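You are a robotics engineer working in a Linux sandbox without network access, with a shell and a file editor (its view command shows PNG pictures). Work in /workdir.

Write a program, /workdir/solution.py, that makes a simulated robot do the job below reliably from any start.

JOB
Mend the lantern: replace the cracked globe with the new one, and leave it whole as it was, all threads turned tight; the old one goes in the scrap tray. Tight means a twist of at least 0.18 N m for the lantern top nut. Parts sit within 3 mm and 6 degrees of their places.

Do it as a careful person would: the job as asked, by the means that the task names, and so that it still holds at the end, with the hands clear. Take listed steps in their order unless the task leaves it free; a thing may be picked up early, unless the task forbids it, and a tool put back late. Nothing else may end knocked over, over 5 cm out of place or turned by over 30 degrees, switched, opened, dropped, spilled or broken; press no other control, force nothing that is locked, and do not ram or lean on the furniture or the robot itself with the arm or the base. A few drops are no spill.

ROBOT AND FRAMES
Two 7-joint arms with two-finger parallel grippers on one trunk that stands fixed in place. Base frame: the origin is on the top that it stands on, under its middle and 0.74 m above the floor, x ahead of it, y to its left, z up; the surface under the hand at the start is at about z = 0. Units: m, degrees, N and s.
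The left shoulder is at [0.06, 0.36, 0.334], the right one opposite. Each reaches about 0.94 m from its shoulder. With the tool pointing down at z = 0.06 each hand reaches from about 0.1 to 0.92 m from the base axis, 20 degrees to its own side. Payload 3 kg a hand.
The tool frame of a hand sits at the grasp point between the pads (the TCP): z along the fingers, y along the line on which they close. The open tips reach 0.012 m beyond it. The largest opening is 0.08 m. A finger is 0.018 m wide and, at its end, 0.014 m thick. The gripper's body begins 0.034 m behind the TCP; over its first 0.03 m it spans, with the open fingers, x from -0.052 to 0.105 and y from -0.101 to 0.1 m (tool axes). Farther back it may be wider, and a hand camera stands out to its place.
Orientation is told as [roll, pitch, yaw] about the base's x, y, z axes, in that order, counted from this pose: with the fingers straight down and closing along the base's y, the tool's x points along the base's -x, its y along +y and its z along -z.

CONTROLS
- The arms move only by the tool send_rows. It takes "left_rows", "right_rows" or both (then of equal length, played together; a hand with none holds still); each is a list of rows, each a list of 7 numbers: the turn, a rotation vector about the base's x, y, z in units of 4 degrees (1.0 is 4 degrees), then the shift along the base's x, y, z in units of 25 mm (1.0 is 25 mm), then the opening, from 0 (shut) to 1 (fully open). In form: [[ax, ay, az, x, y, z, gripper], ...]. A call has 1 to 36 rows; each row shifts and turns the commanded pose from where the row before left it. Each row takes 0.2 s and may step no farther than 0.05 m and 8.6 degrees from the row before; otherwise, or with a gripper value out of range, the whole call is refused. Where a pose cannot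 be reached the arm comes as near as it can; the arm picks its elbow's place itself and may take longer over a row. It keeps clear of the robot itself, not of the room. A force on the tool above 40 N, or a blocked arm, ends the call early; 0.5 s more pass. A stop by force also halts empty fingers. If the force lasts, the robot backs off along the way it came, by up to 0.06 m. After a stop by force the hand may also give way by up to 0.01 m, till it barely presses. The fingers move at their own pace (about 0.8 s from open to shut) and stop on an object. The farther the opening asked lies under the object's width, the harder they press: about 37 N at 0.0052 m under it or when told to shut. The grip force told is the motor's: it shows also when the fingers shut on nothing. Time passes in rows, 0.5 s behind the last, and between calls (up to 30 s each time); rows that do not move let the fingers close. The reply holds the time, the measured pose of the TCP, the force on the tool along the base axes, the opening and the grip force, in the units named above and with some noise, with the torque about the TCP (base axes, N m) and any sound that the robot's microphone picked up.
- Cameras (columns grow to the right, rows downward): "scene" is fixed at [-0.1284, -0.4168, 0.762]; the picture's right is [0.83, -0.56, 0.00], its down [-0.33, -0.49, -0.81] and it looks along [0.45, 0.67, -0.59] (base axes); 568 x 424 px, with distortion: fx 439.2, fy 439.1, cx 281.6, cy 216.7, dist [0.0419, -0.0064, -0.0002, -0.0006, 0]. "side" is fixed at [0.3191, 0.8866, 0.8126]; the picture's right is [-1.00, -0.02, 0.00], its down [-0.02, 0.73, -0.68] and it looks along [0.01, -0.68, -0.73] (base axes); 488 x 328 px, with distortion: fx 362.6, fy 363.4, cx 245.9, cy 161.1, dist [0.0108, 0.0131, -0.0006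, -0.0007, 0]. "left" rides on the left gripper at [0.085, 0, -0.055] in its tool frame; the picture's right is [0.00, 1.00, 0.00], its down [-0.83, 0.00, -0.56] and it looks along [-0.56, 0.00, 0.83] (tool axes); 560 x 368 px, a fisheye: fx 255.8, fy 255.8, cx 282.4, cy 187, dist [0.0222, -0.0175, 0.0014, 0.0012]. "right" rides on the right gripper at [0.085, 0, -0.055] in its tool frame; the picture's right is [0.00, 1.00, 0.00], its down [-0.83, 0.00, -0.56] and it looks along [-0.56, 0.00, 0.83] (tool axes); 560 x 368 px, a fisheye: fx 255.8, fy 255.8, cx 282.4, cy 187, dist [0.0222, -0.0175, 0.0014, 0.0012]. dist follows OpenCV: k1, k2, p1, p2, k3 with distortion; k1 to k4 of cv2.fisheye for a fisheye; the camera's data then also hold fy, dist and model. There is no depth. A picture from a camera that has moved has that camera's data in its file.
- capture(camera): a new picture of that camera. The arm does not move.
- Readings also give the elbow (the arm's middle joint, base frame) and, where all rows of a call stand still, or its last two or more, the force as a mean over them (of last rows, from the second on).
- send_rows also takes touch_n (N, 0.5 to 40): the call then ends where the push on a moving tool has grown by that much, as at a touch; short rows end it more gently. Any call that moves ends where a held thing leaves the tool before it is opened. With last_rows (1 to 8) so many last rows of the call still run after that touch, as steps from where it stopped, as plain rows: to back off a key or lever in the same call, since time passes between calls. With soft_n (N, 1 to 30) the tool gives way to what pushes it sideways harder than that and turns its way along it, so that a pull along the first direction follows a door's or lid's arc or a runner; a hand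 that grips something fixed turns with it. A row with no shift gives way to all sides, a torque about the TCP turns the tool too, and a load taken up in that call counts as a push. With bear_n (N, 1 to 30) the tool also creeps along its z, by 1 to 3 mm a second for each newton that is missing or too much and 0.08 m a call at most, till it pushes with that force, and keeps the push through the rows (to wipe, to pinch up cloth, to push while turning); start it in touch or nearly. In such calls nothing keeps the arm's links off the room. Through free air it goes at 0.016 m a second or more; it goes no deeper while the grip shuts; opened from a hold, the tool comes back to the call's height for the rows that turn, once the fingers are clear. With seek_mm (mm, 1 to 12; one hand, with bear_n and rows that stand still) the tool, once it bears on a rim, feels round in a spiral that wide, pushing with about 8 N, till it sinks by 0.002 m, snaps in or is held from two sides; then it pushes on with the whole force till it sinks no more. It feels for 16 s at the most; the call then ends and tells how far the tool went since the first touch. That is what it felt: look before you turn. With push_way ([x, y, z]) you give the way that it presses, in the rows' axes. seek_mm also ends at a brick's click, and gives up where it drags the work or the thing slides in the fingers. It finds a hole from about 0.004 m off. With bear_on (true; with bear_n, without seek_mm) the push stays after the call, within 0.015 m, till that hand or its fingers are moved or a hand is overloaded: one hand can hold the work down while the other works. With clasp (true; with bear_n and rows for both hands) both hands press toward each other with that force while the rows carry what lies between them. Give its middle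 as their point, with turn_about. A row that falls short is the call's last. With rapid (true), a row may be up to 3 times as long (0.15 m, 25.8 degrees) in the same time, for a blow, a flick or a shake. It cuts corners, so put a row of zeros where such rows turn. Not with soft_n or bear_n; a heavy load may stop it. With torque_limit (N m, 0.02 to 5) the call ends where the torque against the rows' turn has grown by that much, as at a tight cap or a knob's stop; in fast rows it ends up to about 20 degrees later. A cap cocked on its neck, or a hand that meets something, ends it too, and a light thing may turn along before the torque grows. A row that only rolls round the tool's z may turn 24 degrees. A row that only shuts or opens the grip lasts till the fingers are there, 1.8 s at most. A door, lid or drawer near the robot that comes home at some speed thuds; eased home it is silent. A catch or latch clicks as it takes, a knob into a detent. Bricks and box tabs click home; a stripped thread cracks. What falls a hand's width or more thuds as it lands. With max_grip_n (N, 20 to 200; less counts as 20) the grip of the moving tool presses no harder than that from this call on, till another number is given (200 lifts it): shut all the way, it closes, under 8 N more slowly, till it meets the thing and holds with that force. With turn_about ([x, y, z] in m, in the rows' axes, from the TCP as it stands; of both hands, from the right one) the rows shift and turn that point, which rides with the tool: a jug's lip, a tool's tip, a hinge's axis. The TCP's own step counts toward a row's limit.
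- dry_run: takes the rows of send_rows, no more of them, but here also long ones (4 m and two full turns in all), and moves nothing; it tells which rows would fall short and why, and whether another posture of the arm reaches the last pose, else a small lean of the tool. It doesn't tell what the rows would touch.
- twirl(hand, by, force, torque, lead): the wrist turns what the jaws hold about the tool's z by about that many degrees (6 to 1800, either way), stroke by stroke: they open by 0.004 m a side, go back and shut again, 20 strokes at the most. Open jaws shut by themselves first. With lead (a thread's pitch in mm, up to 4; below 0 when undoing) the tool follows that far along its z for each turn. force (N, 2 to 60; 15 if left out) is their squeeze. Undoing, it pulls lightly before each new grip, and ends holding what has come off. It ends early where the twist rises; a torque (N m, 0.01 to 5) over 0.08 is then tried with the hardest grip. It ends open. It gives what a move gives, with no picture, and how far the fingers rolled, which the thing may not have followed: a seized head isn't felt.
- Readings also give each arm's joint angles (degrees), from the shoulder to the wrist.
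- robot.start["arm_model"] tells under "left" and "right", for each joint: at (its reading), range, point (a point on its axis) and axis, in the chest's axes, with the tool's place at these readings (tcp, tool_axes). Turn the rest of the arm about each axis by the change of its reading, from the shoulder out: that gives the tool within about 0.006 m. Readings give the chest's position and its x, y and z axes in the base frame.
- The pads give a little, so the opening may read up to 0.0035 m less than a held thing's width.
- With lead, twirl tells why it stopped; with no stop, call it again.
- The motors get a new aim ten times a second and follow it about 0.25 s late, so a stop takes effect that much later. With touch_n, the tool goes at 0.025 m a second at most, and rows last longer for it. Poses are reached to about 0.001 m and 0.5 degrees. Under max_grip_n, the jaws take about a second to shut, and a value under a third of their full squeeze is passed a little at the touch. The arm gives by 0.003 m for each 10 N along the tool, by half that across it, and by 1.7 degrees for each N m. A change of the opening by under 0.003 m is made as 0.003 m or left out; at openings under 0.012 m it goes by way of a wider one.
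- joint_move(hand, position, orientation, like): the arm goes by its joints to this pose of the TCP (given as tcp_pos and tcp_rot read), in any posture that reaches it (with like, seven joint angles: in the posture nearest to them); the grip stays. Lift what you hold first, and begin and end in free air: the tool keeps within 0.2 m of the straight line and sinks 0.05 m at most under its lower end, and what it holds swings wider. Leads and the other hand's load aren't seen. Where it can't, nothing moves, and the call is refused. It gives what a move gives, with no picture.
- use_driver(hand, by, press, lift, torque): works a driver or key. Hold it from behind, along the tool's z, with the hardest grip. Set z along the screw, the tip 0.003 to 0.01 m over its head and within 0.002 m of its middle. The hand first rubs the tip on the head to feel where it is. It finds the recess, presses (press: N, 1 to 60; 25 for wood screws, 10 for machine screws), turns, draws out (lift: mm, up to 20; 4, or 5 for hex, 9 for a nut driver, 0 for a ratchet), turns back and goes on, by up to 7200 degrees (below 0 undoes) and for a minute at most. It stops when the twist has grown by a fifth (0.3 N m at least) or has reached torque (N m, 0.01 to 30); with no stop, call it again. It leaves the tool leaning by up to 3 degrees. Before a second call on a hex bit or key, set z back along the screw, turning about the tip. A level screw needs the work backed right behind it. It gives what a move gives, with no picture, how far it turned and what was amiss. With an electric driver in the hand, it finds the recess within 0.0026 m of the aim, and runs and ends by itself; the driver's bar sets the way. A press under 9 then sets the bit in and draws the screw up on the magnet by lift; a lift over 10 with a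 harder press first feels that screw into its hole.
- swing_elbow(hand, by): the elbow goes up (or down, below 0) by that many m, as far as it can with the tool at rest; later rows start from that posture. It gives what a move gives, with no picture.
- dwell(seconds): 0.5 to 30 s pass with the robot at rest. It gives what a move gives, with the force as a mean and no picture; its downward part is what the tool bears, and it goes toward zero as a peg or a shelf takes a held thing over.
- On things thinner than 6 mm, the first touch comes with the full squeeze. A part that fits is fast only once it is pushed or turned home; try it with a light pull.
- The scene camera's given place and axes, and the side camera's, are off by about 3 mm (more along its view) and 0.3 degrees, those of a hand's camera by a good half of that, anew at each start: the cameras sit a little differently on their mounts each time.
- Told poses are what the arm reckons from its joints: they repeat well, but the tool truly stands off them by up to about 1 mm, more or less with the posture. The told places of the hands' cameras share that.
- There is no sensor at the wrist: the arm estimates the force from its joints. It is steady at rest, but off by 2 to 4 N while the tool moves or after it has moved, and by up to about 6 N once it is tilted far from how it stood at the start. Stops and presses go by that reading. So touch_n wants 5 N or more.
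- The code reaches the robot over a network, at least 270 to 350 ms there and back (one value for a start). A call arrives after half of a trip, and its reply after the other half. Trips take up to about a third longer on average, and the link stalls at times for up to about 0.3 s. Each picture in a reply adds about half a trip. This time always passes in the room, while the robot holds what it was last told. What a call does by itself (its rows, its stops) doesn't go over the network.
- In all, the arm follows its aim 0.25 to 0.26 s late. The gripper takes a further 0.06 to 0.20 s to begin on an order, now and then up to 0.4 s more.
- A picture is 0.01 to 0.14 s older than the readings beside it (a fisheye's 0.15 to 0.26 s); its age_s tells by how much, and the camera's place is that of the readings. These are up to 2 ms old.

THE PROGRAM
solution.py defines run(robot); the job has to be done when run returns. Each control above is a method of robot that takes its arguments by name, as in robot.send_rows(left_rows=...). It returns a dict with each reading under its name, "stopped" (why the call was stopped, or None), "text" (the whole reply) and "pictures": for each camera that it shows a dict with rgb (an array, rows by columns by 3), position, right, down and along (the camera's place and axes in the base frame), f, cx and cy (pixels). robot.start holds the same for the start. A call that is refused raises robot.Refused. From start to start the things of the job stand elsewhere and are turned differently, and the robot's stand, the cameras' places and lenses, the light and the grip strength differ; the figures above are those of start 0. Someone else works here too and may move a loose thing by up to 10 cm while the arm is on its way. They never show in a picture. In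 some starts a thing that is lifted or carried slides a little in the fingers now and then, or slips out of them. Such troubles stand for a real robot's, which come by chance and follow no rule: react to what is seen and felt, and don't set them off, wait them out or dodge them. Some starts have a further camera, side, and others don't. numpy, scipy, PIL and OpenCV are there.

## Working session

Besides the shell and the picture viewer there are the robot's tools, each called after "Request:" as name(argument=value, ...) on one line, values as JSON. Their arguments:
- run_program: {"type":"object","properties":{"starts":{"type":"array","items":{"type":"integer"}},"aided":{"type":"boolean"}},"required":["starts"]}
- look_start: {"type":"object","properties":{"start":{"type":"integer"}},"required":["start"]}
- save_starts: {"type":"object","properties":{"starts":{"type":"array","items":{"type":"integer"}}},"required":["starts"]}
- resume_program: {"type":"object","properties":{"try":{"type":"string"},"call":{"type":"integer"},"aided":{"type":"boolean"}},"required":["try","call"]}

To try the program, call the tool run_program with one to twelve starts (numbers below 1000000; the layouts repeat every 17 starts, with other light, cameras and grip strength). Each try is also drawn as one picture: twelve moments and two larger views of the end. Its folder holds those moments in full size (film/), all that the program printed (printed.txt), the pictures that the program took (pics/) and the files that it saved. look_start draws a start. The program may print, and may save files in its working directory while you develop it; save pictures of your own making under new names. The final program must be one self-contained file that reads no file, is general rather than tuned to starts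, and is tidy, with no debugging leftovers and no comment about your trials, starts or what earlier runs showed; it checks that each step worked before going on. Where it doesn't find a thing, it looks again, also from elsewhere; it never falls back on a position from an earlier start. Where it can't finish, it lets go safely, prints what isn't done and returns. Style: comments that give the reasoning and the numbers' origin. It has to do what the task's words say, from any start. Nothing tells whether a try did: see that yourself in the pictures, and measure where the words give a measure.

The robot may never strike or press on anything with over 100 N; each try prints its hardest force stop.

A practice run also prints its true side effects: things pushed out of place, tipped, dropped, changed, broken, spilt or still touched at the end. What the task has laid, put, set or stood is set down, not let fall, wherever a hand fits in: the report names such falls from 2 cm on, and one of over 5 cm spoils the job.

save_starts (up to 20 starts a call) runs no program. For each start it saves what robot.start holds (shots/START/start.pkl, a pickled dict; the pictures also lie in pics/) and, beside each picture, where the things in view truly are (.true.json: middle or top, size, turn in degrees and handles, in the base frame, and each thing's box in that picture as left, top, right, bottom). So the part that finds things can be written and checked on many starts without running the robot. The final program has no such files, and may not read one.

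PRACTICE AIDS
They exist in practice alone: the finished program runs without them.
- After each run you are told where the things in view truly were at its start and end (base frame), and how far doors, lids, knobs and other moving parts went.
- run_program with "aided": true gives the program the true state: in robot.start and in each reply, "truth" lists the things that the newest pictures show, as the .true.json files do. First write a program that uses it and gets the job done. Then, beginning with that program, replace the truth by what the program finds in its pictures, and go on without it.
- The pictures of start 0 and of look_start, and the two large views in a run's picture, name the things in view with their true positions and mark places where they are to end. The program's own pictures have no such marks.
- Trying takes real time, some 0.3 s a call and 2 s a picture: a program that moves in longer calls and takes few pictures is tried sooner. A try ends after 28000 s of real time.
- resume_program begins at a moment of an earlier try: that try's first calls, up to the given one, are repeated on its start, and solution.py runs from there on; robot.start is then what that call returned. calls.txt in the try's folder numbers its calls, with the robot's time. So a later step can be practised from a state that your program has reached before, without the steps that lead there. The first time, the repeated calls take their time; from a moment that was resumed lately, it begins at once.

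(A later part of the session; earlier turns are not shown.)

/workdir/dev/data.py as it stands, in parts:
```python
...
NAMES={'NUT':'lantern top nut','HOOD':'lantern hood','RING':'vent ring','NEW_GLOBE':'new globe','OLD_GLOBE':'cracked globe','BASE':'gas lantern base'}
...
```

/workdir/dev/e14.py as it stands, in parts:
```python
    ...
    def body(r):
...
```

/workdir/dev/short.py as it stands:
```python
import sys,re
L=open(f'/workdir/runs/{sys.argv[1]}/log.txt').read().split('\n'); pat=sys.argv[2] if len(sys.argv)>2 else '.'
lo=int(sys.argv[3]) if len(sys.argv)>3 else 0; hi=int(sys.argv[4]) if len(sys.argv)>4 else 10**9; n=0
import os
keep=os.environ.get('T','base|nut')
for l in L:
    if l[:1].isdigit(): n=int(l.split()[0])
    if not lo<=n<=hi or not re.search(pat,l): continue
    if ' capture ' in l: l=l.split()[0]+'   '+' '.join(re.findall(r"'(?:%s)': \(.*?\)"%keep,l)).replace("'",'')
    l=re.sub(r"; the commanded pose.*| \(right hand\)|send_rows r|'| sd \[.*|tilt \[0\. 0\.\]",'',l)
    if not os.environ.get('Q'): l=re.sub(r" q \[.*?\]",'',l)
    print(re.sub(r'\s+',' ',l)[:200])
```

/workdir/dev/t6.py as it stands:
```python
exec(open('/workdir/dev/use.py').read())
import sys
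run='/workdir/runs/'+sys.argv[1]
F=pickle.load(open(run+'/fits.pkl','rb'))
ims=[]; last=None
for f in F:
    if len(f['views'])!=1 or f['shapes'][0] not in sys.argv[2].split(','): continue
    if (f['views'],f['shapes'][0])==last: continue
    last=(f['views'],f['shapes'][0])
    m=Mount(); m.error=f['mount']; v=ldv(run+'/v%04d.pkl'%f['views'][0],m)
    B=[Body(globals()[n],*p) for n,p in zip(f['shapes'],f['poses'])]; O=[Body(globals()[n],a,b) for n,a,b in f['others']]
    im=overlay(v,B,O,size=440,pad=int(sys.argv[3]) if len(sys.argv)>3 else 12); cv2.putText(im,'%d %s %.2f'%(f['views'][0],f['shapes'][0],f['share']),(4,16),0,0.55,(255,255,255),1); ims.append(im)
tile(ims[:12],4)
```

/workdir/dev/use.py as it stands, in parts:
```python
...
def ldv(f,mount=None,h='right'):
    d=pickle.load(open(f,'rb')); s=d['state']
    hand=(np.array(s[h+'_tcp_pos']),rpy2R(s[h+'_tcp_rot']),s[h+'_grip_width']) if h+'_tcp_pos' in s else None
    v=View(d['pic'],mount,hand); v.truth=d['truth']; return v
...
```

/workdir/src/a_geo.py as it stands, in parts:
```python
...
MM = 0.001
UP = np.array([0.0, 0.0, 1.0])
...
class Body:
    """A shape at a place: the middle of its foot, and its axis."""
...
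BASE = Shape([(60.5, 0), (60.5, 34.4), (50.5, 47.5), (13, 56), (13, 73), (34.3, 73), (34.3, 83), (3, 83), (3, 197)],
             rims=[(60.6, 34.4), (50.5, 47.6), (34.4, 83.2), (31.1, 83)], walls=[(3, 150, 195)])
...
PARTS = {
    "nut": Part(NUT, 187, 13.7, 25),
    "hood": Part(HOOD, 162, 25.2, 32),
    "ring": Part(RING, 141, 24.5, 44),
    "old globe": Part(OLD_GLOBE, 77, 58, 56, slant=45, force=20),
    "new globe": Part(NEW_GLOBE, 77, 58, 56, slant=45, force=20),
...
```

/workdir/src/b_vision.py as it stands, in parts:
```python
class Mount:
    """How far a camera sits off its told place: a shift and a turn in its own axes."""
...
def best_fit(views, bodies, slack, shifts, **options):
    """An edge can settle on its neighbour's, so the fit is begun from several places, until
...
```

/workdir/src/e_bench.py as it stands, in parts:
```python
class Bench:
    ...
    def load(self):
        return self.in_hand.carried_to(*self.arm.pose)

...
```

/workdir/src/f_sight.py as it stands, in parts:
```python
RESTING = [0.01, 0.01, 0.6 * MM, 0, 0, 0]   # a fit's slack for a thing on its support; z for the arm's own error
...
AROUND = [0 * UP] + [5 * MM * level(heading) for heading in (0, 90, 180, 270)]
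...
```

```bash
cd /workdir && T='base|new' python3 dev/short.py 020_start5 . 526 544 | grep -v dry | sed -E "s/\{base.*//"; T='base|new' python3 dev/short.py 020_start5 . 572 590 | grep -v dry | sed -E "s/\{base.*//"; python3 dev/t6.py 020_start5 NEW_GLOBE 25
```

```text
527 t1096.5 1 [0.3781, 0.3, 0.137] [-0.1, 44.8, -10.9] F [-1.5, -2.1, 0.0] Mz -0.44 w 0.0802 0.2 
529 t1099.5 9 [0.4052, 0.0073, 0.1367] [0.4, 45.1, -28.2] F [-1.1, -1.3, 0.1] Mz -0.48 w 0.0802 0.0 
530 t1101.0 swing_elbow r 0 {by: 0.2} [0.405, 0.0076, 0.1368] [0.3, 45.1, -28.1] F [-0.9, -1.8, -0.3] Mz -0.4 w 0.0802 0.0 right hand out of reach, approached as far as the arm can: row 1
532 t1102.4 1 [0.4064, 0.0079, 0.1083] [-0.3, 45.2, -28.6] F [-1.6, -1.8, 1.3] Mz -0.36 w 0.0802 0.0 
533 base: (562, 186, 99, 27, 0) new: (406, 9, 35, 64, 0)
 fit [NEW_GLOBE] dof 3 share 1.00 82 at [406.95 9.63 0.79] d [1.24 1.6 0.36] 
534 t1104.2 1 [0.4076, 0.0092, 0.1085] [-0.3, 45.1, -28.6] F [-2.3, -2.1, 1.6] Mz -0.41 w 0.0802 0.1 
535 t1107.1 10 {touch_n: 8} [0.4073, 0.0093, 0.0584] [-0.3, 45.1, -28.6] F [-1.3, -1.6, 2.0] Mz -0.37 w 0.0802 0.1 
536 t1109.3 1 {max_grip_n: 20} [0.4072, 0.0093, 0.0585] [-0.3, 45.1, -28.6] F [-1.4, -1.8, 2.2] Mz -0.37 w 0.0559 20.1 
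537 base: (562, 186, 99, 27, 0) new: (407, 9, 35, 64, 1)
 fit [NEW_GLOBE] dof 3 share 0.99 82 at [407.69 10.04 1.13] d [0.92 0.75 0.34] tilt [0.1 0.19]
538 t1111.8 5 [0.4071, 0.0092, 0.089] [-0.3, 45.1, -28.6] F [-2.4, -3.6, 0.2] Mz -0.61 w 0.0559 19.3 
STEP seat right held new globe stack [] trouble None 
540 t1114.3 6 [0.4071, 0.0092, 0.2768] [-0.3, 45.1, -28.6] F [-1.2, -2.0, 0.7] Mz -0.32 w 0.0559 19.6 
542 t1117.2 7 [0.5622, 0.1861, 0.2757] [0.4, 45.1, -27.4] F [-0.6, -2.2, 0.4] Mz -0.37 w 0.0551 16.7 
544 base: (562, 186, 99, 27, 0) new: (559, 188, 253, 71, 0)
 fit [NEW_GLOBE] dof 3 share 0.28 78 at [562.98 187.38 214.27] d [ 0.07 0.1 -4.08] tilt [-0.13 -0.25]
 fit [NEW_GLOBE] dof 3 share 0.28 78 at [562.99 187.38 214.22] d [ 0.08 0.1 -1.12] tilt [-0.13 -0.25]
 fit [NEW_GLOBE] dof 3 share 0.28 78 at [562.99 187.38 214.19] d [0.08 0.1 1.85] tilt [-0.13 -0.25]
 fit [BASE] dof 3 share 0.70 342 at [562.14 187.22 0.02] d [-0.47 0.08 0.02] 
572 t1169.2 1 [0.5648, 0.1864, 0.1354] [-0.3, 44.9, -27.8] F [-2.1, -2.3, 1.1] Mz -0.56 w 0.0802 0.1 
573 t1172.1 10 [0.5654, 0.1863, 0.2312] [-0.3, 44.9, -27.8] F [-2.4, -1.3, 0.0] Mz -0.52 w 0.0802 0.1 
574 base: (562, 186, 99, 27, 0) new: (562, 187, 112, 72, 0)
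 fit [BASE] dof 3 share 0.85 390 at [562.19 187.21 0.5 ] d [ 0.05 -0.01 0.5 ] 
 fit [NEW_GLOBE] dof 5 share 0.71 66 at [564.69 188.06 79.73] d [-1.33 1.22 2.23] tilt [-2.47 0.69]
STEP back_off right held None stack [new globe] trouble Unfinished(the new globe sits askew) 
575 t1173.7 1 [0.5654, 0.1864, 0.2313] [-0.2, 44.9, -27.8] F [-2.2, -1.3, 0.3] Mz -0.52 w 0.0802 0.0 
576 t1174.8 1 [0.5654, 0.1864, 0.2313] [-0.2, 44.9, -27.8] F [-2.2, -1.4, 0.3] Mz -0.51 w 0.0802 0.0 
577 t1176.4 4 [0.5643, 0.1858, 0.262] [-0.3, 44.9, -27.8] F [-1.9, -2.0, 0.1] Mz -0.58 w 0.0802 0.1 
STEP pick right held None stack [new globe] trouble None 
580 t1178.3 1 [0.5618, 0.1894, 0.261] [-0.3, 44.9, -27.8] F [-1.5, -2.8, 0.5] Mz -0.55 w 0.0802 0.1 
582 t1179.7 1 [0.5621, 0.1886, 0.2318] [0.1, 45.5, -27.4] F [-2.0, -1.9, 1.4] Mz -0.47 w 0.0802 0.0 
583 base: (562, 186, 99, 27, 0) new: (562, 187, 112, 72, 0)
 fit [BASE] dof 3 share 0.80 388 at [562.39 187.16 0.5 ] d [ 0.2 -0.05 0.5 ] 
 fit [NEW_GLOBE] dof 5 share 0.65 66 at [565.23 188.7 81.43] d [0.33 0.7 1.69] tilt [-3.25 0.25]
 fit [NEW_GLOBE] dof 5 share 0.64 66 at [567.9 189.05 81.23] d [-2. 1.05 1.49] tilt [-5.45 -0.08]
 fit [NEW_GLOBE] dof 5 share 0.73 66 at [565.95 192.72 82.48] d [ 1.06 -0.28 2.75] tilt [-4.07 -3.18]
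584 t1181.4 1 [0.5622, 0.191, 0.2337] [0.0, 45.4, -27.6] F [-1.4, -1.5, 0.3] Mz -0.48 w 0.0802 0.0 
585 t1186.0 19 {touch_n: 8} [0.5622, 0.1907, 0.1407] [0.0, 45.4, -27.5] F [-1.5, -1.5, 2.0] Mz -0.35 w 0.0802 0.0 
586 t1188.1 1 {max_grip_n: 20} [0.5622, 0.1907, 0.1413] [0.3, 45.3, -27.4] F [-2.3, -3.0, 3.9] Mz -0.36 w 0.0555 19.5 
587 base: (562, 186, 99, 27, 0) new: (563, 189, 113, 72, 2)
 fit [NEW_GLOBE] dof 3 share 0.67 73 at [566.77 189.74 79.33] d [ 2.35 -0.04 -3.13] tilt [-2. 0.81]
588 t1194.7 24 [0.5613, 0.191, 0.2796] [0.3, 45.3, -27.4] F [-1.8, -1.4, -0.1] Mz -0.44 w 0.0555 18.9 
STEP seat right held new globe stack [] trouble None 
590 t1196.5 1 [0.5617, 0.1902, 0.2805] [0.3, 45.3, -27.4] F [-1.6, -1.7, 0.4] Mz -0.45 w 0.0555 18.9 
```

View /workdir/dev/a.png

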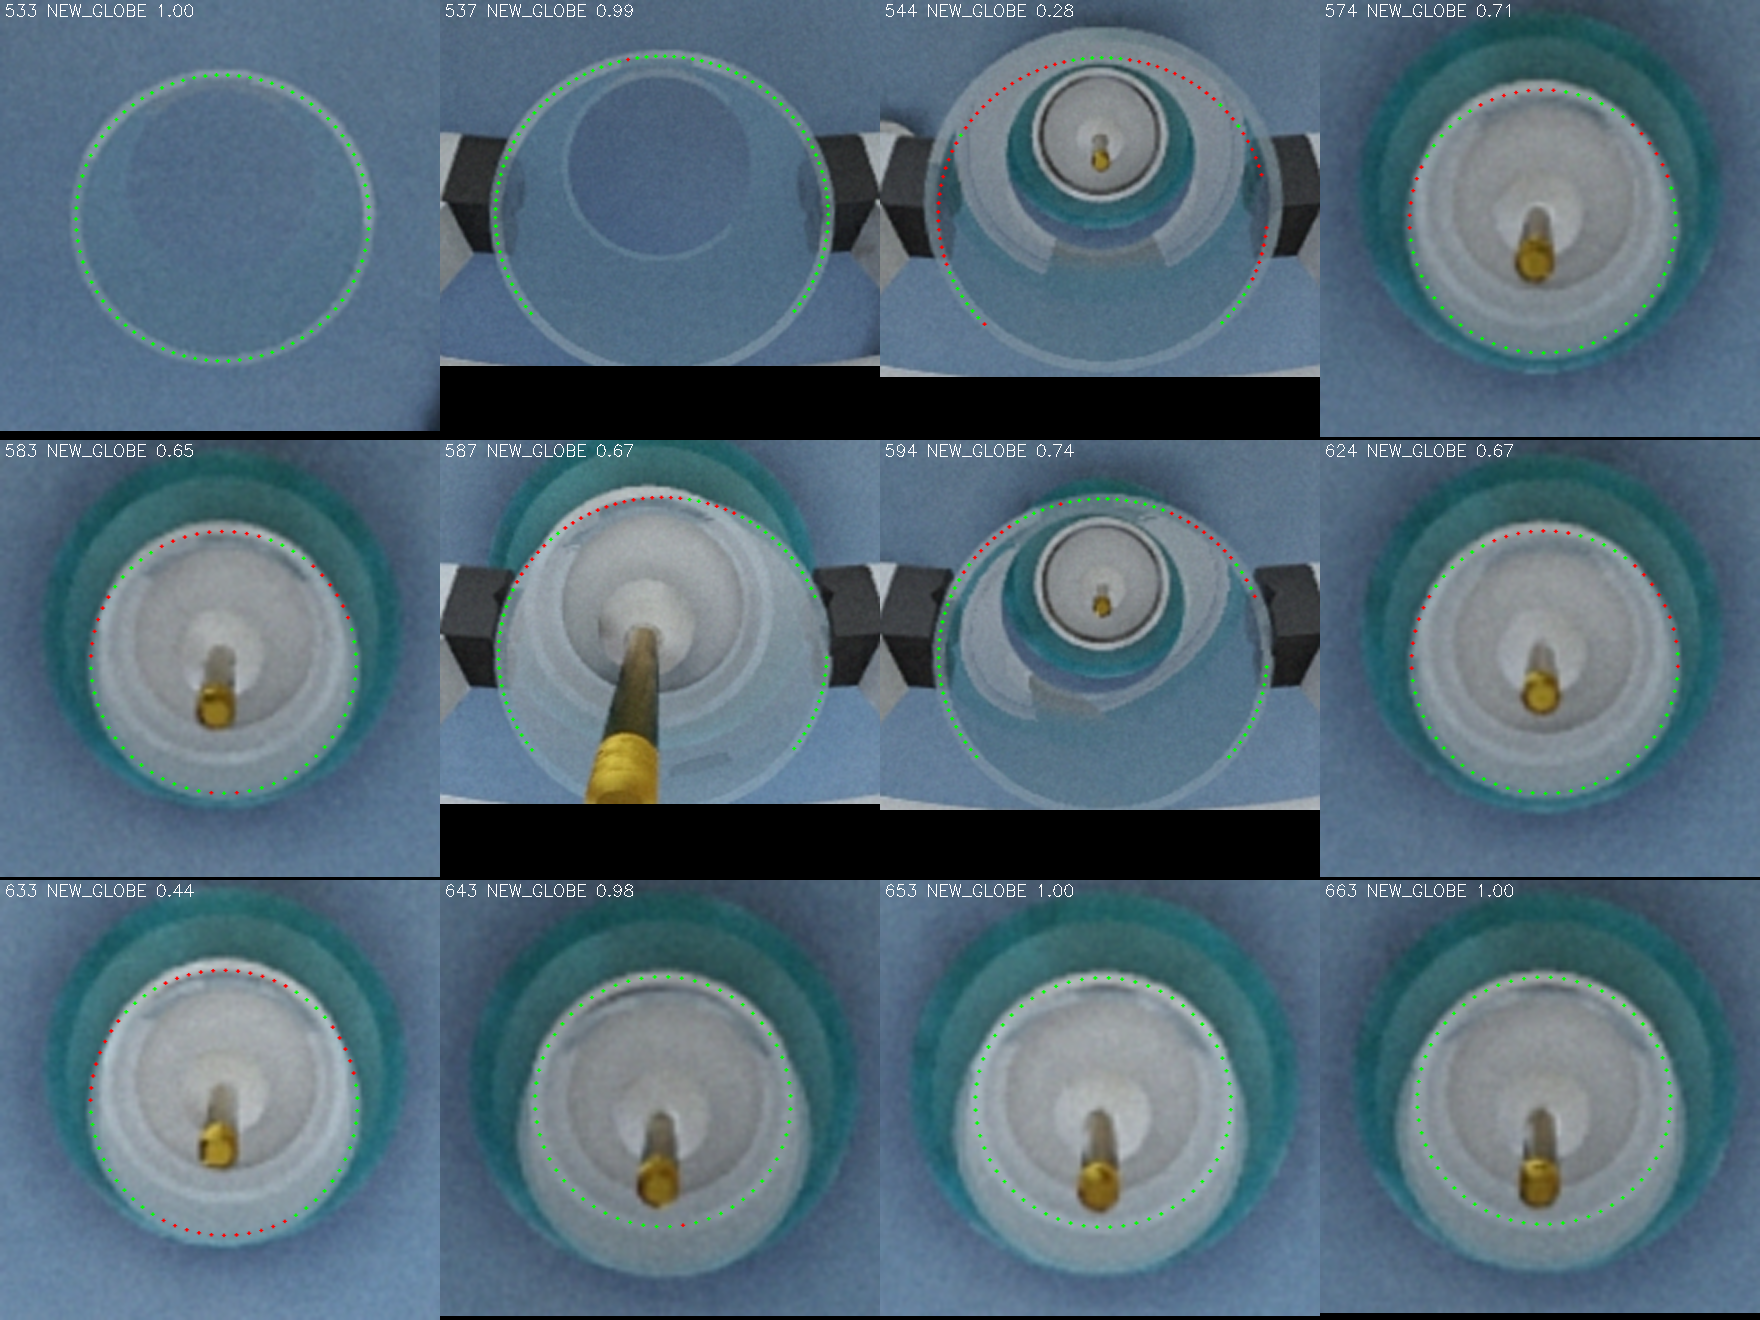

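```bash
cd /workdir && cat > dev/t11.py <<'EOF'
# in-hand fits over the lantern against the truth: error of (load - lantern) in the hand's level frame
exec(open('/workdir/dev/data.py').read())
import sys
PN={'NUT':'nut','HOOD':'hood','RING':'ring','NEW_GLOBE':'new globe'}
def held_cases(runs):
    for run in runs:
        F=pickle.load(open(run+'/fits.pkl','rb')); mounts={f['views'][0]:f['mount'] for f in F if len(f['views'])==1}
        for n,me in mounts.items():
            d=pickle.load(open(run+'/v%04d.pkl'%n,'rb')); s=d['state']
            if s['right_grip_force']<10 or 'gas lantern base' not in d['truth']: continue
            T=d['truth']; tcp=np.array(s['right_tcp_pos']); L=np.array(T['gas lantern base']['centre'])*[1,1,0]
            if np.linalg.norm((tcp-L)[:2])>0.01: continue
            for k,nm in PN.items():
                sh=globals()[k]; t=T.get(NAMES[k])
                if t is None or NAMES[k] not in d['fresh']: continue
                foot=np.array(t['centre'])-sh.height/2*UP
                if foot[2]>0.205 and abs(s['right_grip_width']-PARTS[nm].width)<0.004:
                    m=Mount(); m.error=me; v=ldv(run+'/v%04d.pkl'%n,m); v.tag=run[-11:]+':%d'%n
                    below=[Body(PARTS[p].shape,L+PARTS[p].seat*UP) for p in('ring','hood') if PARTS[p].seat<PARTS[nm].seat]
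                    yield k,v,Body(sh,foot),Body(sh,tcp-PARTS[nm].grip*UP),[Body(BASE,L)]+below,t['tilt']
if __name__=='__main__':
    R={}
    for k,v,true,nominal,lan,tilt in held_cases(sorted(glob.glob('/workdir/runs/012_*')+glob.glob('/workdir/runs/020_*'))):
        y=v.hand[1][:,1]; fr=np.column_stack([np.cross(y,UP),y,UP])
        sh=[MM*(a*fr[:,0]+b*UP) for a,b in((0,0),(4,0),(-4,0),(0,-4),(4,-4),(-4,-4))]
        f=best_fit([v],[nominal],[3*MM,1*MM,3*MM,0,0,0],sh,frame=fr,others=lan,reaches=(8,4,2.5,2))
        g=best_fit([v],lan,RESTING,AROUND,others=[f.body],reaches=(12,6,3,2))
        e1=fr.T@(f.body.foot-true.foot)*1e3; e2=fr.T@(g.body.foot-lan[0].foot)*1e3; sl=fr.T@(true.foot-nominal.foot)*1e3
        R.setdefault(k,[]).append(np.r_[e1-e2,f.share,g.share])
        print(k[:4],v.tag,'true-nominal',sl.round(1),'tilt',tilt,'load err',e1.round(1),'%.2f %d'%(f.share,f.count),'lantern err',e2.round(1),'%.2f %d'%(g.share,g.count),'rel',(e1-e2).round(1))
    for k,r in R.items(): print(k,len(r),'mean',np.mean(r,0),'sd',np.std(r,0))
EOF
python3 dev/t11.py | sort -s -k1,1
```

```text
HOOD /012_start0:271 true-nominal [-0.6  0.4 -1.1] tilt 0 load err [-0.3 -1.5 -0. ] 0.88 176 lantern err [ 0.8 -1.5 -0.3] 0.80 333 rel [-1.1  0.   0.3]
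HOOD 012_start14:247 true-nominal [-1.1 -0.   0.3] tilt 0 load err [ 1.7 -0.1  0.2] 0.95 169 lantern err [2.7 0.3 0.8] 0.89 331 rel [-1.  -0.4 -0.7]
HOOD /012_start2:239 true-nominal [-0.4  0.6 -0.4] tilt 0 load err [0.5 0.7 0.4] 0.89 168 lantern err [0.4 0.4 0.5] 0.83 348 rel [ 0.1  0.3 -0.1]
HOOD /012_start6:241 true-nominal [ 0.9 -1.3 -0.2] tilt 1 load err [-0.2  0.7 -0.8] 0.80 162 lantern err [-0.7  0.2 -0.1] 0.75 346 rel [ 0.5  0.4 -0.7]
HOOD /012_start9:268 true-nominal [ 1.2  0.  -0.3] tilt 0 load err [-1.1 -0.8 -0.1] 0.80 169 lantern err [-0.3 -0.9 -0.1] 0.83 352 rel [-0.8  0.1 -0. ]
HOOD 020_start14:425 true-nominal [-1.5  0.1  0.5] tilt 0 load err [-0.2 -1.1  0. ] 0.88 171 lantern err [-0.9 -1.1  0.7] 0.80 333 rel [ 0.7  0.  -0.7]
HOOD /020_start3:466 true-nominal [-0.1  0.3 -0.3] tilt 0 load err [ 1.   1.5 -0.4] 0.91 169 lantern err [ 1.8  1.6 -0.5] 0.80 342 rel [-0.8 -0.1  0.1]
HOOD 7 mean [-0.34  0.07 -0.26  0.87  0.81] sd [0.71 0.24 0.4  0.05 0.04]
NEW_ /012_start0:222 true-nominal [-0.3  0.8 -0.1] tilt 0 load err [ 0.2 -1.   0. ] 0.87 89 lantern err [ 1.2 -1.4 -0.6] 0.78 347 rel [-1.1  0.4  0.6]
NEW_ 012_start10:216 true-nominal [-3.8  0.1 -0.1] tilt 1 load err [-0.4 -1.2  0.2] 1.00 98 lantern err [-0.3 -2.  -0.5] 0.77 344 rel [-0.1  0.8  0.7]
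NEW_ 012_start13:188 true-nominal [ 1.1 -0.4 -0. ] tilt 0 load err [-1.5 -0.4  0.6] 0.92 86 lantern err [-1.1 -1.9 -0.3] 0.76 340 rel [-0.4  1.5  0.9]
NEW_ 012_start14:195 true-nominal [-1.1 -0.3  0.5] tilt 1 load err [-0.2  2.  -0.2] 0.96 90 lantern err [-0.2  1.7 -0.1] 0.79 345 rel [ 0.   0.4 -0. ]
NEW_ /012_start2:192 true-nominal [-1.3  0.5 -0.3] tilt 0 load err [0.7 1.  0.4] 0.93 84 lantern err [-0.3  1.1 -0.6] 0.71 339 rel [ 1.  -0.1  1. ]
NEW_ /012_start6:191 true-nominal [ 1.2 -1.5  0.6] tilt 0 load err [-1.4  0.9 -0.4] 0.98 81 lantern err [-1.8  0.4 -0.5] 0.74 336 rel [0.4 0.5 0.1]
NEW_ /012_start8:199 true-nominal [ 1.8 -0.9 -0.2] tilt 0 load err [-1.8  1.1  0.4] 0.88 85 lantern err [-1.5  0.2 -0.3] 0.75 342 rel [-0.3  0.9  0.6]
NEW_ /012_start9:220 true-nominal [1.2 0.2 0.1] tilt 0 load err [-0.9 -1.3  0.6] 0.94 87 lantern err [-0.6 -1.3 -0.3] 0.82 342 rel [-0.3 -0.   0.9]
NEW_ 020_start14:347 true-nominal [-2.3 -0.1 -0.5] tilt 0 load err [ 2.4 -0.6  0.9] 0.98 85 lantern err [ 1.2 -0.9 -0.1] 0.76 344 rel [1.1 0.4 0.9]
NEW_ /020_start3:343 true-nominal [0.9 0.6 1. ] tilt 0 load err [-1.1 -0.5 -0.1] 0.94 86 lantern err [-2.3  0.3 -0.7] 0.80 342 rel [ 1.2 -0.7  0.6]
NEW_ /020_start3:369 true-nominal [ 3.3  0.1 -0.8] tilt 3 load err [-2.9 -0.  -0. ] 0.86 84 lantern err [-2.3  0.2 -0.5] 0.81 341 rel [-0.5 -0.2  0.5]
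NEW_ /020_start5:544 true-nominal [-3.7  0.2  0.3] tilt 0 load err [0.2 1.1 1.1] 0.98 89 lantern err [-0.4  1.1  0. ] 0.70 342 rel [ 0.6 -0.   1.1]
NEW_ /020_start5:594 true-nominal [ 0.6 -0.9 -4.7] tilt 3 load err [ 1.9  2.6 -0.1] 0.88 73 lantern err [-0.5  1.2 -0.1] 0.76 335 rel [2.4 1.4 0.1]
NEW_GLOBE 13 mean [0.32 0.39 0.61 0.93 0.77] sd [0.91 0.61 0.36 0.05 0.03]
NUT /012_start0:294 true-nominal [0.6 0.5 0.2] tilt 1 load err [-0.3 -1.4 -0.4] 0.92 90 lantern err [ 0.6 -1.5 -0.6] 0.85 453 rel [-0.9  0.1  0.2]
NUT 012_start14:270 true-nominal [-2.3 -0.  -0. ] tilt 0 load err [1.5 1.  0.2] 0.94 87 lantern err [ 1.3  1.1 -0.9] 0.71 447 rel [ 0.2 -0.1  1.1]
NUT /012_start2:262 true-nominal [ 0.9  0.9 -0.2] tilt 0 load err [1.  0.4 0.4] 0.93 81 lantern err [0.4 0.7 0.6] 0.79 454 rel [ 0.5 -0.3 -0.2]
NUT /012_start6:264 true-nominal [-0.2 -0.5 -0.1] tilt 1 load err [ 1.1  0.1 -1. ] 0.97 79 lantern err [-0.7  0.6 -0.6] 0.72 452 rel [ 1.7 -0.5 -0.5]
NUT /012_start9:291 true-nominal [ 0.3  0.3 -1.9] tilt 0 load err [-0.3 -1.2  0.4] 0.93 83 lantern err [-0.2 -0.7 -0.2] 0.83 458 rel [-0.1 -0.5  0.6]
NUT 020_start14:447 true-nominal [-1.8 -0.2 -0.5] tilt 1 load err [ 1.7 -1.2  0.5] 0.93 89 lantern err [ 0.1 -2.   0.1] 0.79 447 rel [1.6 0.8 0.4]
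NUT /020_start3:488 true-nominal [-1.4 -0.8  0.4] tilt 1 load err [ 1.9  1.4 -0.4] 0.96 82 lantern err [ 1.2  0.7 -0.8] 0.85 448 rel [0.6 0.7 0.4]
NUT /020_start3:992 true-nominal [ 0.2 -0.3  0.1] tilt 0 load err [1.6 1.5 0.6] 0.90 84 lantern err [ 0.9  1.3 -0.2] 0.84 454 rel [0.7 0.1 0.8]
NUT 8 mean [0.55 0.05 0.34 0.94 0.8 ] sd [0.81 0.47 0.47 0.02 0.05]
RING /012_start0:247 true-nominal [-0.8  0.4 -0.3] tilt 0 load err [ 0.2 -1.2  0.1] 0.91 148 lantern err [ 0.8 -1.4 -0.3] 0.81 389 rel [-0.6  0.2  0.5]
RING 012_start10:240 true-nominal [ 0.3  0.3 -0.7] tilt 0 load err [-0.4 -1.3 -0.7] 0.94 145 lantern err [ 0.2 -1.8 -0.3] 0.87 388 rel [-0.6  0.4 -0.4]
RING 012_start14:222 true-nominal [-1.4 -0.3 -0.2] tilt 0 load err [ 1.5  0.5 -0. ] 0.86 145 lantern err [2.2 0.4 0. ] 0.88 390 rel [-0.7  0.1 -0. ]
RING /012_start2:216 true-nominal [-0.5  0.6  0.6] tilt 1 load err [ 1.   0.7 -0.1] 0.97 145 lantern err [0.6 0.6 0.4] 0.83 385 rel [ 0.4  0.1 -0.4]
RING /012_start6:216 true-nominal [-0.2 -0.6 -0.1] tilt 0 load err [-0.9  0.2 -0.4] 0.91 139 lantern err [-0.6  0.2 -0. ] 0.81 380 rel [-0.3  0.  -0.4]
RING /012_start8:223 true-nominal [ 0.7 -0.3  0.4] tilt 0 load err [-1.   0.2 -0.4] 0.98 143 lantern err [-1.   0.2 -0. ] 0.82 381 rel [-0.   0.1 -0.4]
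RING /012_start9:244 true-nominal [-0.3  0.9 -0.2] tilt 0 load err [-0.6 -1.5 -0.5] 0.95 143 lantern err [ 0.4 -1.1 -0.2] 0.84 384 rel [-1.  -0.4 -0.3]
RING 020_start14:388 true-nominal [-1.7  0.1 -0.5] tilt 0 load err [-0.1 -0.9  0.6] 0.92 144 lantern err [-1.1 -1.   0.8] 0.81 386 rel [ 1.   0.1 -0.2]
RING /020_start3:443 true-nominal [-1.7 -0.9  0.5] tilt 0 load err [ 1.3  1.7 -0.4] 0.93 144 lantern err [ 1.9  1.3 -0.3] 0.88 387 rel [-0.6  0.5 -0.1]
RING 9 mean [-0.26  0.1  -0.2   0.93  0.84] sd [0.6  0.25 0.27 0.03 0.03]
```

```bash
cd /workdir && n=$(grep -m1 "passed its limit" runs/020_start3/log.txt | cut -d' ' -f1); python3 dev/short.py 020_start3 . $((n-7)) $((n+18)) | grep -v dry | sed -E "s/\{base.*//"; echo; n=$(awk '/^[0-9]/{n=$1} /missed the ring/{print n; exit}' runs/020_start3/log.txt); T='ring' python3 dev/short.py 020_start3 . $((n-5)) $((n+32)) | grep -v dry | sed -E "s/\{base.*//"
```

```text
769 t1152.0 1 [0.386, 0.1541, 0.2453] [-0.3, 0.1, -32.7] F [-1.9, -3.2, 1.4] Mz -0.1 w 0.042 0.1 
770 base: (385, 157, 99, -60, 0) nut: (385, 157, 193, -138, 0)
 fit [BASE, RING, HOOD] dof 3 share 0.73 385 at [385.21 154.76 0.33] d [-0.33 0.01 0.33] 
 fit [NUT] dof 3 share 0.95 76 at [385.53 155.23 187.06] d [ 0.19 -0.19 -1.58] tilt [-0.17 0.11]
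NUT -0.28 true -0.5 yaw nut -138 hood -55 base -60 [0.385, 0.157]
771 t1153.5 1 [0.3854, 0.1551, 0.2456] [-0.3, 0.1, -32.7] F [-1.7, -3.6, 0.7] Mz -0.08 w 0.042 0.0 
772 t1156.1 9 {touch_n: 8} [0.3852, 0.1545, 0.2061] [-0.3, 0.1, -32.7] F [-2.3, -2.0, 2.3] Mz 0.06 w 0.042 0.0 
773 t1157.5 1 {max_grip_n: 200} [0.3854, 0.1549, 0.2063] [-0.3, 0.1, -32.7] F [-0.6, 0.1, 1.8] Mz 0.08 w 0.024 31.8 
774 t1158.9 3 [0.3859, 0.1557, 0.2059] [-0.1, 0.2, -32.5] F [-3.6, -2.0, 16.4] Mz 0.14 w 0.024 32.1 
775 t1160.5 34 [0.3858, 0.1561, 0.2055] [0.2, 0.0, -13.5] F [-1.1, 0.1, 0.8] Mz -0.04 w 0.024 31.9 stopped in row 4: the force on the tool passed its limit at 40 N (the readings are from after the sto
STEP back_off right held None stack [new globe, ring, hood, nut] trouble Unfinished(the hand was stopped: stopped in row 4: the force on the tool passed its limit at 40 N (the readings are from after 
776 t1161.5 1 [0.3858, 0.1561, 0.2055] [0.1, 0.0, -13.5] F [-1.6, -1.2, 1.4] Mz -0.07 w 0.024 32.4 
777 t1162.7 1 [0.3858, 0.1561, 0.2054] [0.1, 0.0, -13.5] F [-1.2, -1.9, 1.0] Mz -0.02 w 0.0402 0.1 
778 t1164.2 3 [0.3853, 0.1564, 0.2361] [0.1, 0.0, -13.5] F [-2.1, -3.0, -1.0] Mz -0.15 w 0.0402 0.1 
STEP take_nut_off right held None stack [new globe, ring, hood, nut] trouble None 
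780 t1166.0 1 [0.3856, 0.1566, 0.2477] [0.1, 0.0, -13.5] F [-0.8, -3.3, -0.7] Mz -0.04 w 0.0432 0.0 
782 t1167.8 3 [0.3858, 0.1548, 0.2472] [0.1, 0.0, -32.3] F [-0.8, -2.0, -0.8] Mz -0.11 w 0.0432 0.1 
783 base: (385, 157, 99, -60, 0) nut: (385, 157, 193, -124, 0)
 fit [BASE, RING, HOOD] dof 3 share 0.76 385 at [385.29 154.42 -0.26] d [ 0.08 -0.34 -0.26] 
 fit [NUT] dof 3 share 0.95 75 at [385.84 155.03 186.31] d [ 0.23 0.13 -0.15] tilt [-0.17 0.11]
NUT -0.43 true -0.5 yaw nut -124 hood -55 base -60 [0.385, 0.157]
784 t1169.3 1 [0.3859, 0.1548, 0.2471] [0.1, 0.0, -32.1] F [-0.8, -1.9, -0.6] Mz -0.1 w 0.0432 0.1 
785 t1171.9 9 {touch_n: 8} [0.3851, 0.1547, 0.2046] [0.1, 0.0, -32.1] F [-0.9, -1.6, 1.2] Mz 0.03 w 0.0432 0.0 
786 t1173.1 1 {max_grip_n: 200} [0.3854, 0.1552, 0.2051] [0.1, 0.0, -32.1] F [-0.3, 0.2, 0.4] Mz 0.0 w 0.0252 32.3 
787 t1174.5 3 [0.3857, 0.1559, 0.2046] [0.4, 0.1, -32.1] F [-2.9, -2.6, 16.5] Mz 0.07 w 0.0252 32.3 
788 t1182.1 34 [0.3845, 0.1554, 0.2028] [0.0, 0.3, -122.3] F [-4.4, -6.0, 11.1] Mz 0.06 w 0.0243 32.0 
789 t1183.3 2 [0.3842, 0.1549, 0.2027] [0.1, 0.3, -122.3] F [-2.1, -2.4, -0.7] Mz 0.11 w 0.0243 32.0 
790 t1184.7 1 [0.3855, 0.1544, 0.2026] [-0.1, -0.2, -122.3] F [-1.2, -2.8, -1.6] Mz 0.03 w 0.0423 0.0 
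791 t1186.5 5 [0.3858, 0.1543, 0.2422] [-0.1, -0.2, -122.3] F [-2.1, -2.7, -1.1] Mz -0.11 w 0.0423 0.0 
793 t1187.8 1 [0.3859, 0.1542, 0.2465] [-0.1, -0.1, -122.3] F [-2.7, -3.0, -1.2] Mz -0.02 w 0.0423 0.0 

401 t650.3 5 [0.2407, 0.1164, 0.0746] [0.0, -0.1, 54.2] F [-2.0, -2.8, -0.8] Mz -0.04 w 0.0696 0.1 
402 ring: (241, 118, 11, -47, 0)
 fit [RING] dof 3 share 0.94 176 at [241.25 115.98 0.3 ] d [ 0.2 -0.43 0.21] tilt [-0.13 -0.06]
403 t651.8 1 [0.2408, 0.1163, 0.0748] [0.0, -0.1, 54.1] F [-1.7, -2.9, -0.8] Mz -0.03 w 0.0696 0.0 
404 t654.6 10 {touch_n: 8} [0.2414, 0.116, 0.0247] [0.0, -0.1, 54.1] F [-1.1, -3.4, 1.4] Mz 0.08 w 0.0696 0.1 
405 t656.3 1 {max_grip_n: 200} [0.2414, 0.1159, 0.0248] [0.0, -0.1, 54.1] F [-1.0, -3.4, 1.3] Mz 0.07 w 0.0 25.3 
STEP back_off right held None stack [new globe] trouble Unfinished(the fingers missed the ring) 
406 t657.3 1 [0.2414, 0.1159, 0.0248] [0.0, -0.1, 54.1] F [-1.0, -3.4, 1.3] Mz 0.07 w 0.0 25.0 
407 t658.5 1 [0.2414, 0.1159, 0.0247] [0.0, -0.1, 54.1] F [-0.9, -3.4, 1.3] Mz 0.06 w 0.0159 0.1 
408 t659.9 3 [0.2411, 0.1158, 0.0553] [0.0, -0.2, 54.1] F [0.7, -2.6, -3.2] Mz -0.02 w 0.0159 0.1 
STEP pick right held None stack [new globe] trouble None 
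410 t661.8 1 [0.2414, 0.1166, 0.0744] [0.1, -0.3, 54.1] F [-2.4, -2.7, -2.6] Mz -0.11 w 0.0699 0.1 
412 t663.1 1 [0.2415, 0.1163, 0.0746] [0.3, 0.2, 54.1] F [-2.4, -2.1, -0.1] Mz -0.12 w 0.0699 0.0 
414 ring: (172, 160, 11, -47, 0)
 fit [RING] dof 3 share 0.01 176 at [240.35 116.24 0.33] d [-0.89 0.26 0.03] tilt [-0.13 -0.06]
 fit [RING] dof 3 share 0.01 175 at [245.95 114.57 0.29] d [-0.29 -1.42 -0.01] tilt [-0.13 -0.06]
 fit [RING] dof 3 share 0.00 174 at [242.29 120.75 0.33] d [ 1.04 -0.23 0.02] tilt [-0.13 -0.06]
 fit [RING] dof 3 share 0.01 177 at [237.08 116.67 0.27] d [ 0.84 0.69 -0.03] tilt [-0.13 -0.06]
 fit [RING] dof 3 share 0.01 178 at [243.52 111.17 0.33] d [2.28 0.19 0.03] tilt [-0.13 -0.06]
STEP back_off right held None stack [new globe] trouble Unfinished(the ring is not where it was) 
415 t664.9 1 [0.2413, 0.1163, 0.0745] [0.3, 0.2, 54.1] F [-2.4, -2.1, 0.1] Mz -0.13 w 0.0699 0.0 
416 t666.1 1 [0.2413, 0.1163, 0.0745] [0.3, 0.2, 54.1] F [-2.5, -2.0, 0.2] Mz -0.13 w 0.0798 0.0 
417 t667.5 3 [0.2412, 0.1161, 0.1047] [0.3, 0.1, 54.1] F [-0.4, -3.9, -3.9] Mz -0.07 w 0.0798 0.0 
STEP search right held None stack [new globe] trouble None 
419 t669.8 6 [0.2412, 0.1154, 0.3008] [0.3, 0.1, 54.1] F [-1.6, -2.3, -1.4] Mz -0.06 w 0.0798 0.0 
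421 t672.5 8 [0.2413, 0.1161, 0.2997] [0.0, 0.1, 114.3] F [-2.5, -2.7, -0.3] Mz -0.12 w 0.0798 0.1 
422 ring: (172, 160, 11, -47, 0)
425 t677.2 14 [0.2414, 0.1162, 0.2997] [0.0, 0.1, -135.8] F [-2.0, -1.8, 0.3] Mz -0.01 w 0.0798 0.0 
426 ring: (172, 160, 11, -47, 0)
 fit [RING] dof 3 share 0.92 174 at [172.09 159.33 -4.28] d [-0.41 4.33 -4.28] 
 fit [RING] dof 3 share 0.35 140 at [43.03 0.89 0.83] d [0.53 5.89 0.83] 
 fit [RING] dof 3 share 0.42 57 at [503.22 395.96 -0.03] d [-1.78 0.96 -0.03] 
 fit [RING] dof 3 share 0.28 140 at [35.79 19.15 -1.05] d [-1.71 -0.85 -1.05] 
 fit [RING] dof 5 share 0.60 129 at [382.49 154.76 132.72] d [ 1.14 -0.06 -7.91] tilt [4.25 5.45]
STEP pick right held None stack [new globe] trouble None 
429 t680.4 5 [0.1722, 0.1597, 0.3005] [0.1, 0.1, -102.1] F [-0.7, -3.0, 0.3] Mz 0.23 w 0.0699 0.1 
431 t682.9 7 [0.1722, 0.1597, 0.0706] [0.0, 0.1, -102.3] F [-2.0, -4.2, -2.1] Mz -0.1 w 0.0699 0.1 
432 ring: (172, 160, 11, -47, 0)
 fit [RING] dof 3 share 0.92 179 at [172.21 158.21 -0.44] d [ 0.11 -1.13 3.83] 
433 t684.4 1 [0.1725, 0.158, 0.0742] [0.0, 0.1, -102.3] F [-2.0, -1.8, -2.9] Mz 0.06 w 0.0699 0.0 
434 t687.4 11 {touch_n: 8} [0.1719, 0.158, 0.0245] [0.0, 0.1, -102.3] F [0.6, -2.6, 2.3] Mz -0.06 w 0.0699 0.0 
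435 t689.3 1 {max_grip_n: 200} [0.1719, 0.158, 0.0245] [-0.1, 0.1, -102.3] F [0.6, -2.5, 2.4] Mz -0.06 w 0.0429 31.4 
436 ring: (172, 160, 11, -47, 0)
 fit [RING] dof 3 share 0.97 146 at [172.81 158. -0.04] d [ 0.9 -0.27 0.4 ] tilt [ 0.1 -0.02]
437 t691.6 5 [0.1726, 0.158, 0.055] [0.0, 0.1, -102.3] F [-1.9, -2.2, -2.6] Mz -0.01 w 0.0429 31.6 
STEP seat right held ring stack [new globe] trouble None 
```

```bash
cd /workdir && Q=1 python3 dev/short.py 020_start14 . 690 760 | sed -E "s/\{base.*//; s/ F \[[^]]*\] Mz [-0-9.]*//" | head -90
```

```text
690 t1136.2 joint_move r 0 [-0.198, -0.8057, 0.7061] [0.3, -0.1, -120.2] w 0.058 0.1 q [-119, 19, -3, 32, 2, 129, 0] 
691 t1140.5 joint_move l 0 [0.51, 0.3597, 0.4496] [0.1, 27.1, 0.2] w 0.08 0.0 q [-8, -2, 8, 100, 0, 108, 0] 
STEP calibrate left held None stack [new globe, ring, hood, nut] trouble None 
692 dry every row is in reach
693 dry every row is in reach
694 t1145.3 send_rows l 16 [0.2381, 0.1475, 0.4505] [0.0, -0.1, -95.2] w 0.08 0.1 q [29, -54, 14, 144, 11, 89, -58] 
695 t1146.6 swing_elbow l 0 {by: 0.2} [0.2384, 0.1477, 0.4505] [-0.1, -0.1, -95.0] w 0.08 0.0 q [35, -53, 9, 145, 8, 88, -54] left hand out of reach, approached as far as t
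696 dry every row is in reach
697 t1148.8 send_rows l 5 [0.2401, 0.1474, 0.2895] [-0.1, -0.1, -95.0] w 0.08 0.0 q [38, -51, 12, 167, 11, 63, -54] 
698 base: (239, 146, 99, -116, 0) nut: (239, 146, 193, 28, 0)
699 dry every row is in reach
700 t1150.9 swing_elbow l 0 {by: 0.2} [0.2401, 0.1474, 0.2899] [-0.1, -0.2, -95.0] w 0.08 0.1 q [38, -51, 12, 167, 11, 63, -54] left hand out of reach, approached as far as 
701 dry every row is in reach
702 t1154.3 send_rows l 11 [0.2382, 0.147, 0.2907] [0.4, 35.1, -139.7] w 0.08 0.1 q [44, -47, 27, 166, -16, 66, -70] 
703 t1155.8 swing_elbow l 0 {by: 0.2} [0.2393, 0.1472, 0.2902] [0.4, 35.2, -139.7] w 0.08 0.0 q [57, -43, 13, 165, -27, 70, -62] left hand out of reach, approached as far as
704 dry every row is in reach
705 t1157.4 send_rows l 2 [0.238, 0.1473, 0.2504] [-0.4, 34.9, -140.1] w 0.08 0.1 q [56, -38, 14, 168, -28, 64, -58] 
706 base: (239, 146, 99, -116, 0) nut: (239, 146, 193, 28, 0)
707 dry every row is in reach
708 t1159.5 swing_elbow l 0 {by: 0.2} [0.238, 0.1474, 0.2505] [-0.4, 34.8, -140.2] w 0.08 0.1 q [56, -38, 14, 168, -28, 64, -58] left hand out of reach, approached as far as
709 dry every row is in reach
710 t1164.3 send_rows l 18 [0.2397, 0.1472, 0.2501] [0.1, 30.3, -7.1] w 0.08 0.0 q [32, -26, 7, 156, 18, 77, 22] 
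711 dry every row is in reach
712 t1165.7 send_rows l 1 [0.2397, 0.1467, 0.25] [0.2, 30.4, 0.0] w 0.08 0.1 q [31, -27, 7, 157, 21, 76, 27] 
713 base: (239, 146, 99, -116, 0) nut: (239, 146, 193, 28, 0)
STEP back_off left held None stack [new globe, ring, hood, nut] trouble NoWay(the hand cannot get round the lantern) 
714 t1167.3 send_rows l 1 [0.2398, 0.1468, 0.25] [0.2, 30.4, -0.1] w 0.08 0.1 q [31, -27, 7, 157, 21, 76, 27] 
715 t1168.4 send_rows l 1 [0.2398, 0.1468, 0.25] [0.2, 30.4, -0.1] w 0.08 0.0 q [31, -27, 7, 157, 21, 76, 27] 
716 t1170.0 send_rows l 4 [0.2395, 0.1474, 0.2801] [0.2, 30.3, -0.1] w 0.08 0.0 q [31, -30, 6, 155, 20, 82, 28] 
STEP change_arms left held None stack [new globe, ring, hood, nut] trouble None 
717 dry every row is in reach
718 t1172.2 send_rows l 4 [0.2395, 0.1473, 0.4198] [0.1, 30.2, 0.0] w 0.08 0.0 q [30, -36, 5, 138, 19, 103, 33] 
719 dry every row is in reach
720 t1175.9 send_rows l 12 [0.4665, 0.4696, 0.4198] [-0.1, 27.1, 15.1] w 0.08 0.1 q [13, -8, -26, 111, -2, 103, 3] 
721 t1180.7 joint_move l 0 [-0.1979, 0.8056, 0.7053] [-0.2, 0.1, 119.9] w 0.08 0.0 q [-118, 20, -4, 30, 2, 130, -1] 
722 t1185.1 joint_move r 0 [0.5086, -0.3595, 0.4502] [0.2, 27.1, 0.1] w 0.058 0.1 q [-18, -2, 18, 101, 0, 108, 0] 
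STEP inspect right held None stack [new globe, ring, hood, nut] trouble None 
STEP back_off right held None stack [new globe, ring, hood, nut] trouble NoWay(the right hand finds no clear way to [ 0.22 -0.21 0.17]) 
STEP change_arms right held None stack [new globe, ring, hood, nut] trouble None 
723 dry every row is in reach
724 dry every row is in reach
725 t1187.5 4 [0.4653, -0.4694, 0.4499] [0.2, 26.9, -15.1] w 0.058 0.0 q [-25, -7, 9, 107, 1, 107, -1] 
726 dry every row is in reach
727 t1189.0 1 [0.4655, -0.4691, 0.42] [0.0, 27.0, -15.1] w 0.058 0.1 q [-25, -7, 9, 111, 1, 103, -1] 
728 t1192.8 joint_move r 0 [-0.198, -0.8052, 0.7062] [-0.2, -0.1, -120.3] w 0.058 0.1 q [-118, 19, -4, 31, 2, 129, 0] 
729 t1197.2 joint_move l 0 [0.5093, 0.3597, 0.4495] [0.0, 27.0, 0.1] w 0.08 0.1 q [-16, -2, 16, 101, 0, 108, 0] 
STEP calibrate left held None stack [new globe, ring, hood, nut] trouble None 
730 dry every row is in reach
731 dry every row is in reach
732 t1202.0 send_rows l 16 [0.2389, 0.1471, 0.4502] [0.0, -0.2, -95.2] w 0.08 0.0 q [23, -55, 17, 144, 14, 90, -62] 
733 t1203.7 swing_elbow l 0 {by: 0.2} [0.2392, 0.1472, 0.4503] [-0.1, -0.3, -95.0] w 0.08 0.0 q [51, -52, -1, 145, 0, 87, -45] left hand out of reach, approached as far as
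734 dry every row is in reach
735 t1205.9 send_rows l 5 [0.2392, 0.1477, 0.2903] [0.1, 0.5, -95.0] w 0.08 0.0 q [50, -50, 0, 167, -1, 63, -45] 
736 base: (239, 146, 99, -116, 0) nut: (239, 146, 193, 28, 0)
737 dry every row is in reach
738 dry every row is in reach
739 t1210.1 send_rows l 10 [0.2391, 0.1476, 0.2905] [0.1, 35.1, -140.0] w 0.08 0.0 q [57, -43, 14, 165, -26, 70, -62] 
740 t1211.2 swing_elbow l 0 {by: 0.2} [0.2392, 0.1476, 0.2907] [0.2, 35.0, -139.8] w 0.08 0.0 q [57, -43, 14, 165, -26, 70, -62] left hand out of reach, approached as far as
741 dry every row is in reach
742 t1212.8 send_rows l 2 [0.2389, 0.1478, 0.2506] [0.2, 35.1, -139.8] w 0.08 0.0 q [55, -39, 15, 168, -28, 63, -58] 
743 base: (239, 146, 99, -116, 0) nut: (239, 146, 193, 28, 0)
744 dry every row is in reach
745 t1214.9 swing_elbow l 0 {by: 0.2} [0.2388, 0.1479, 0.2508] [0.2, 35.0, -139.8] w 0.08 0.0 q [55, -39, 15, 168, -28, 63, -58] left hand out of reach, approached as far as 
746 dry every row is in reach
747 t1219.7 send_rows l 18 [0.2388, 0.1465, 0.2495] [-0.3, 30.3, -7.6] w 0.08 0.1 q [32, -26, 7, 156, 19, 77, 22] 
748 dry every row is in reach
749 t1221.1 send_rows l 1 [0.2392, 0.1473, 0.25] [-0.3, 30.3, -0.3] w 0.08 0.1 q [31, -27, 7, 157, 21, 76, 26] 
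750 base: (239, 146, 99, -116, 0) nut: (239, 146, 193, 28, 0)
STEP back_off left held None stack [new globe, ring, hood, nut] trouble NoWay(the hand cannot get round the lantern) 
751 t1222.8 send_rows l 1 [0.2394, 0.1474, 0.2501] [-0.3, 30.3, -0.3] w 0.08 0.1 q [31, -27, 7, 157, 21, 76, 26] 
752 t1223.8 send_rows l 1 [0.2394, 0.1474, 0.2502] [-0.3, 30.3, -0.3] w 0.08 0.0 q [31, -27, 7, 157, 21, 76, 26] 
753 t1225.3 send_rows l 3 [0.2388, 0.1477, 0.2799] [-0.3, 30.3, -0.2] w 0.08 0.0 q [31, -30, 7, 155, 21, 82, 28] 
STEP change_arms left held None stack [new globe, ring, hood, nut] trouble None 
754 dry every row is in reach
755 t1227.3 send_rows l 4 [0.2391, 0.1474, 0.4196] [-0.3, 30.1, -0.2] w 0.08 0.0 q [30, -36, 5, 139, 19, 103, 33] 
756 dry every row is in reach
757 t1231.1 send_rows l 12 [0.4658, 0.4693, 0.42] [-0.2, 26.9, 15.1] w 0.08 0.1 q [13, -8, -26, 111, -2, 103, 3] 
758 t1236.0 joint_move l 0 [-0.1974, 0.8056, 0.7055] [-0.2, 0.0, 119.9] w 0.08 0.1 q [-116, 19, -8, 32, 4, 129, -1] 
759 t1240.4 joint_move r 0 [0.5091, -0.3592, 0.4508] [-0.2, 26.9, -0.2] w 0.058 0.1 q [-25, -2, 24, 101, 0, 108, 0] 
STEP inspect right held None stack [new globe, ring, hood, nut] trouble None 
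STEP back_off right held None stack [new globe, ring, hood, nut] trouble NoWay(the right hand finds no clear way to [ 0.22 -0.21 0.17]) 
STEP change_arms right held None stack [new globe, ring, hood, nut] trouble None 
760 dry every row is in reach
```

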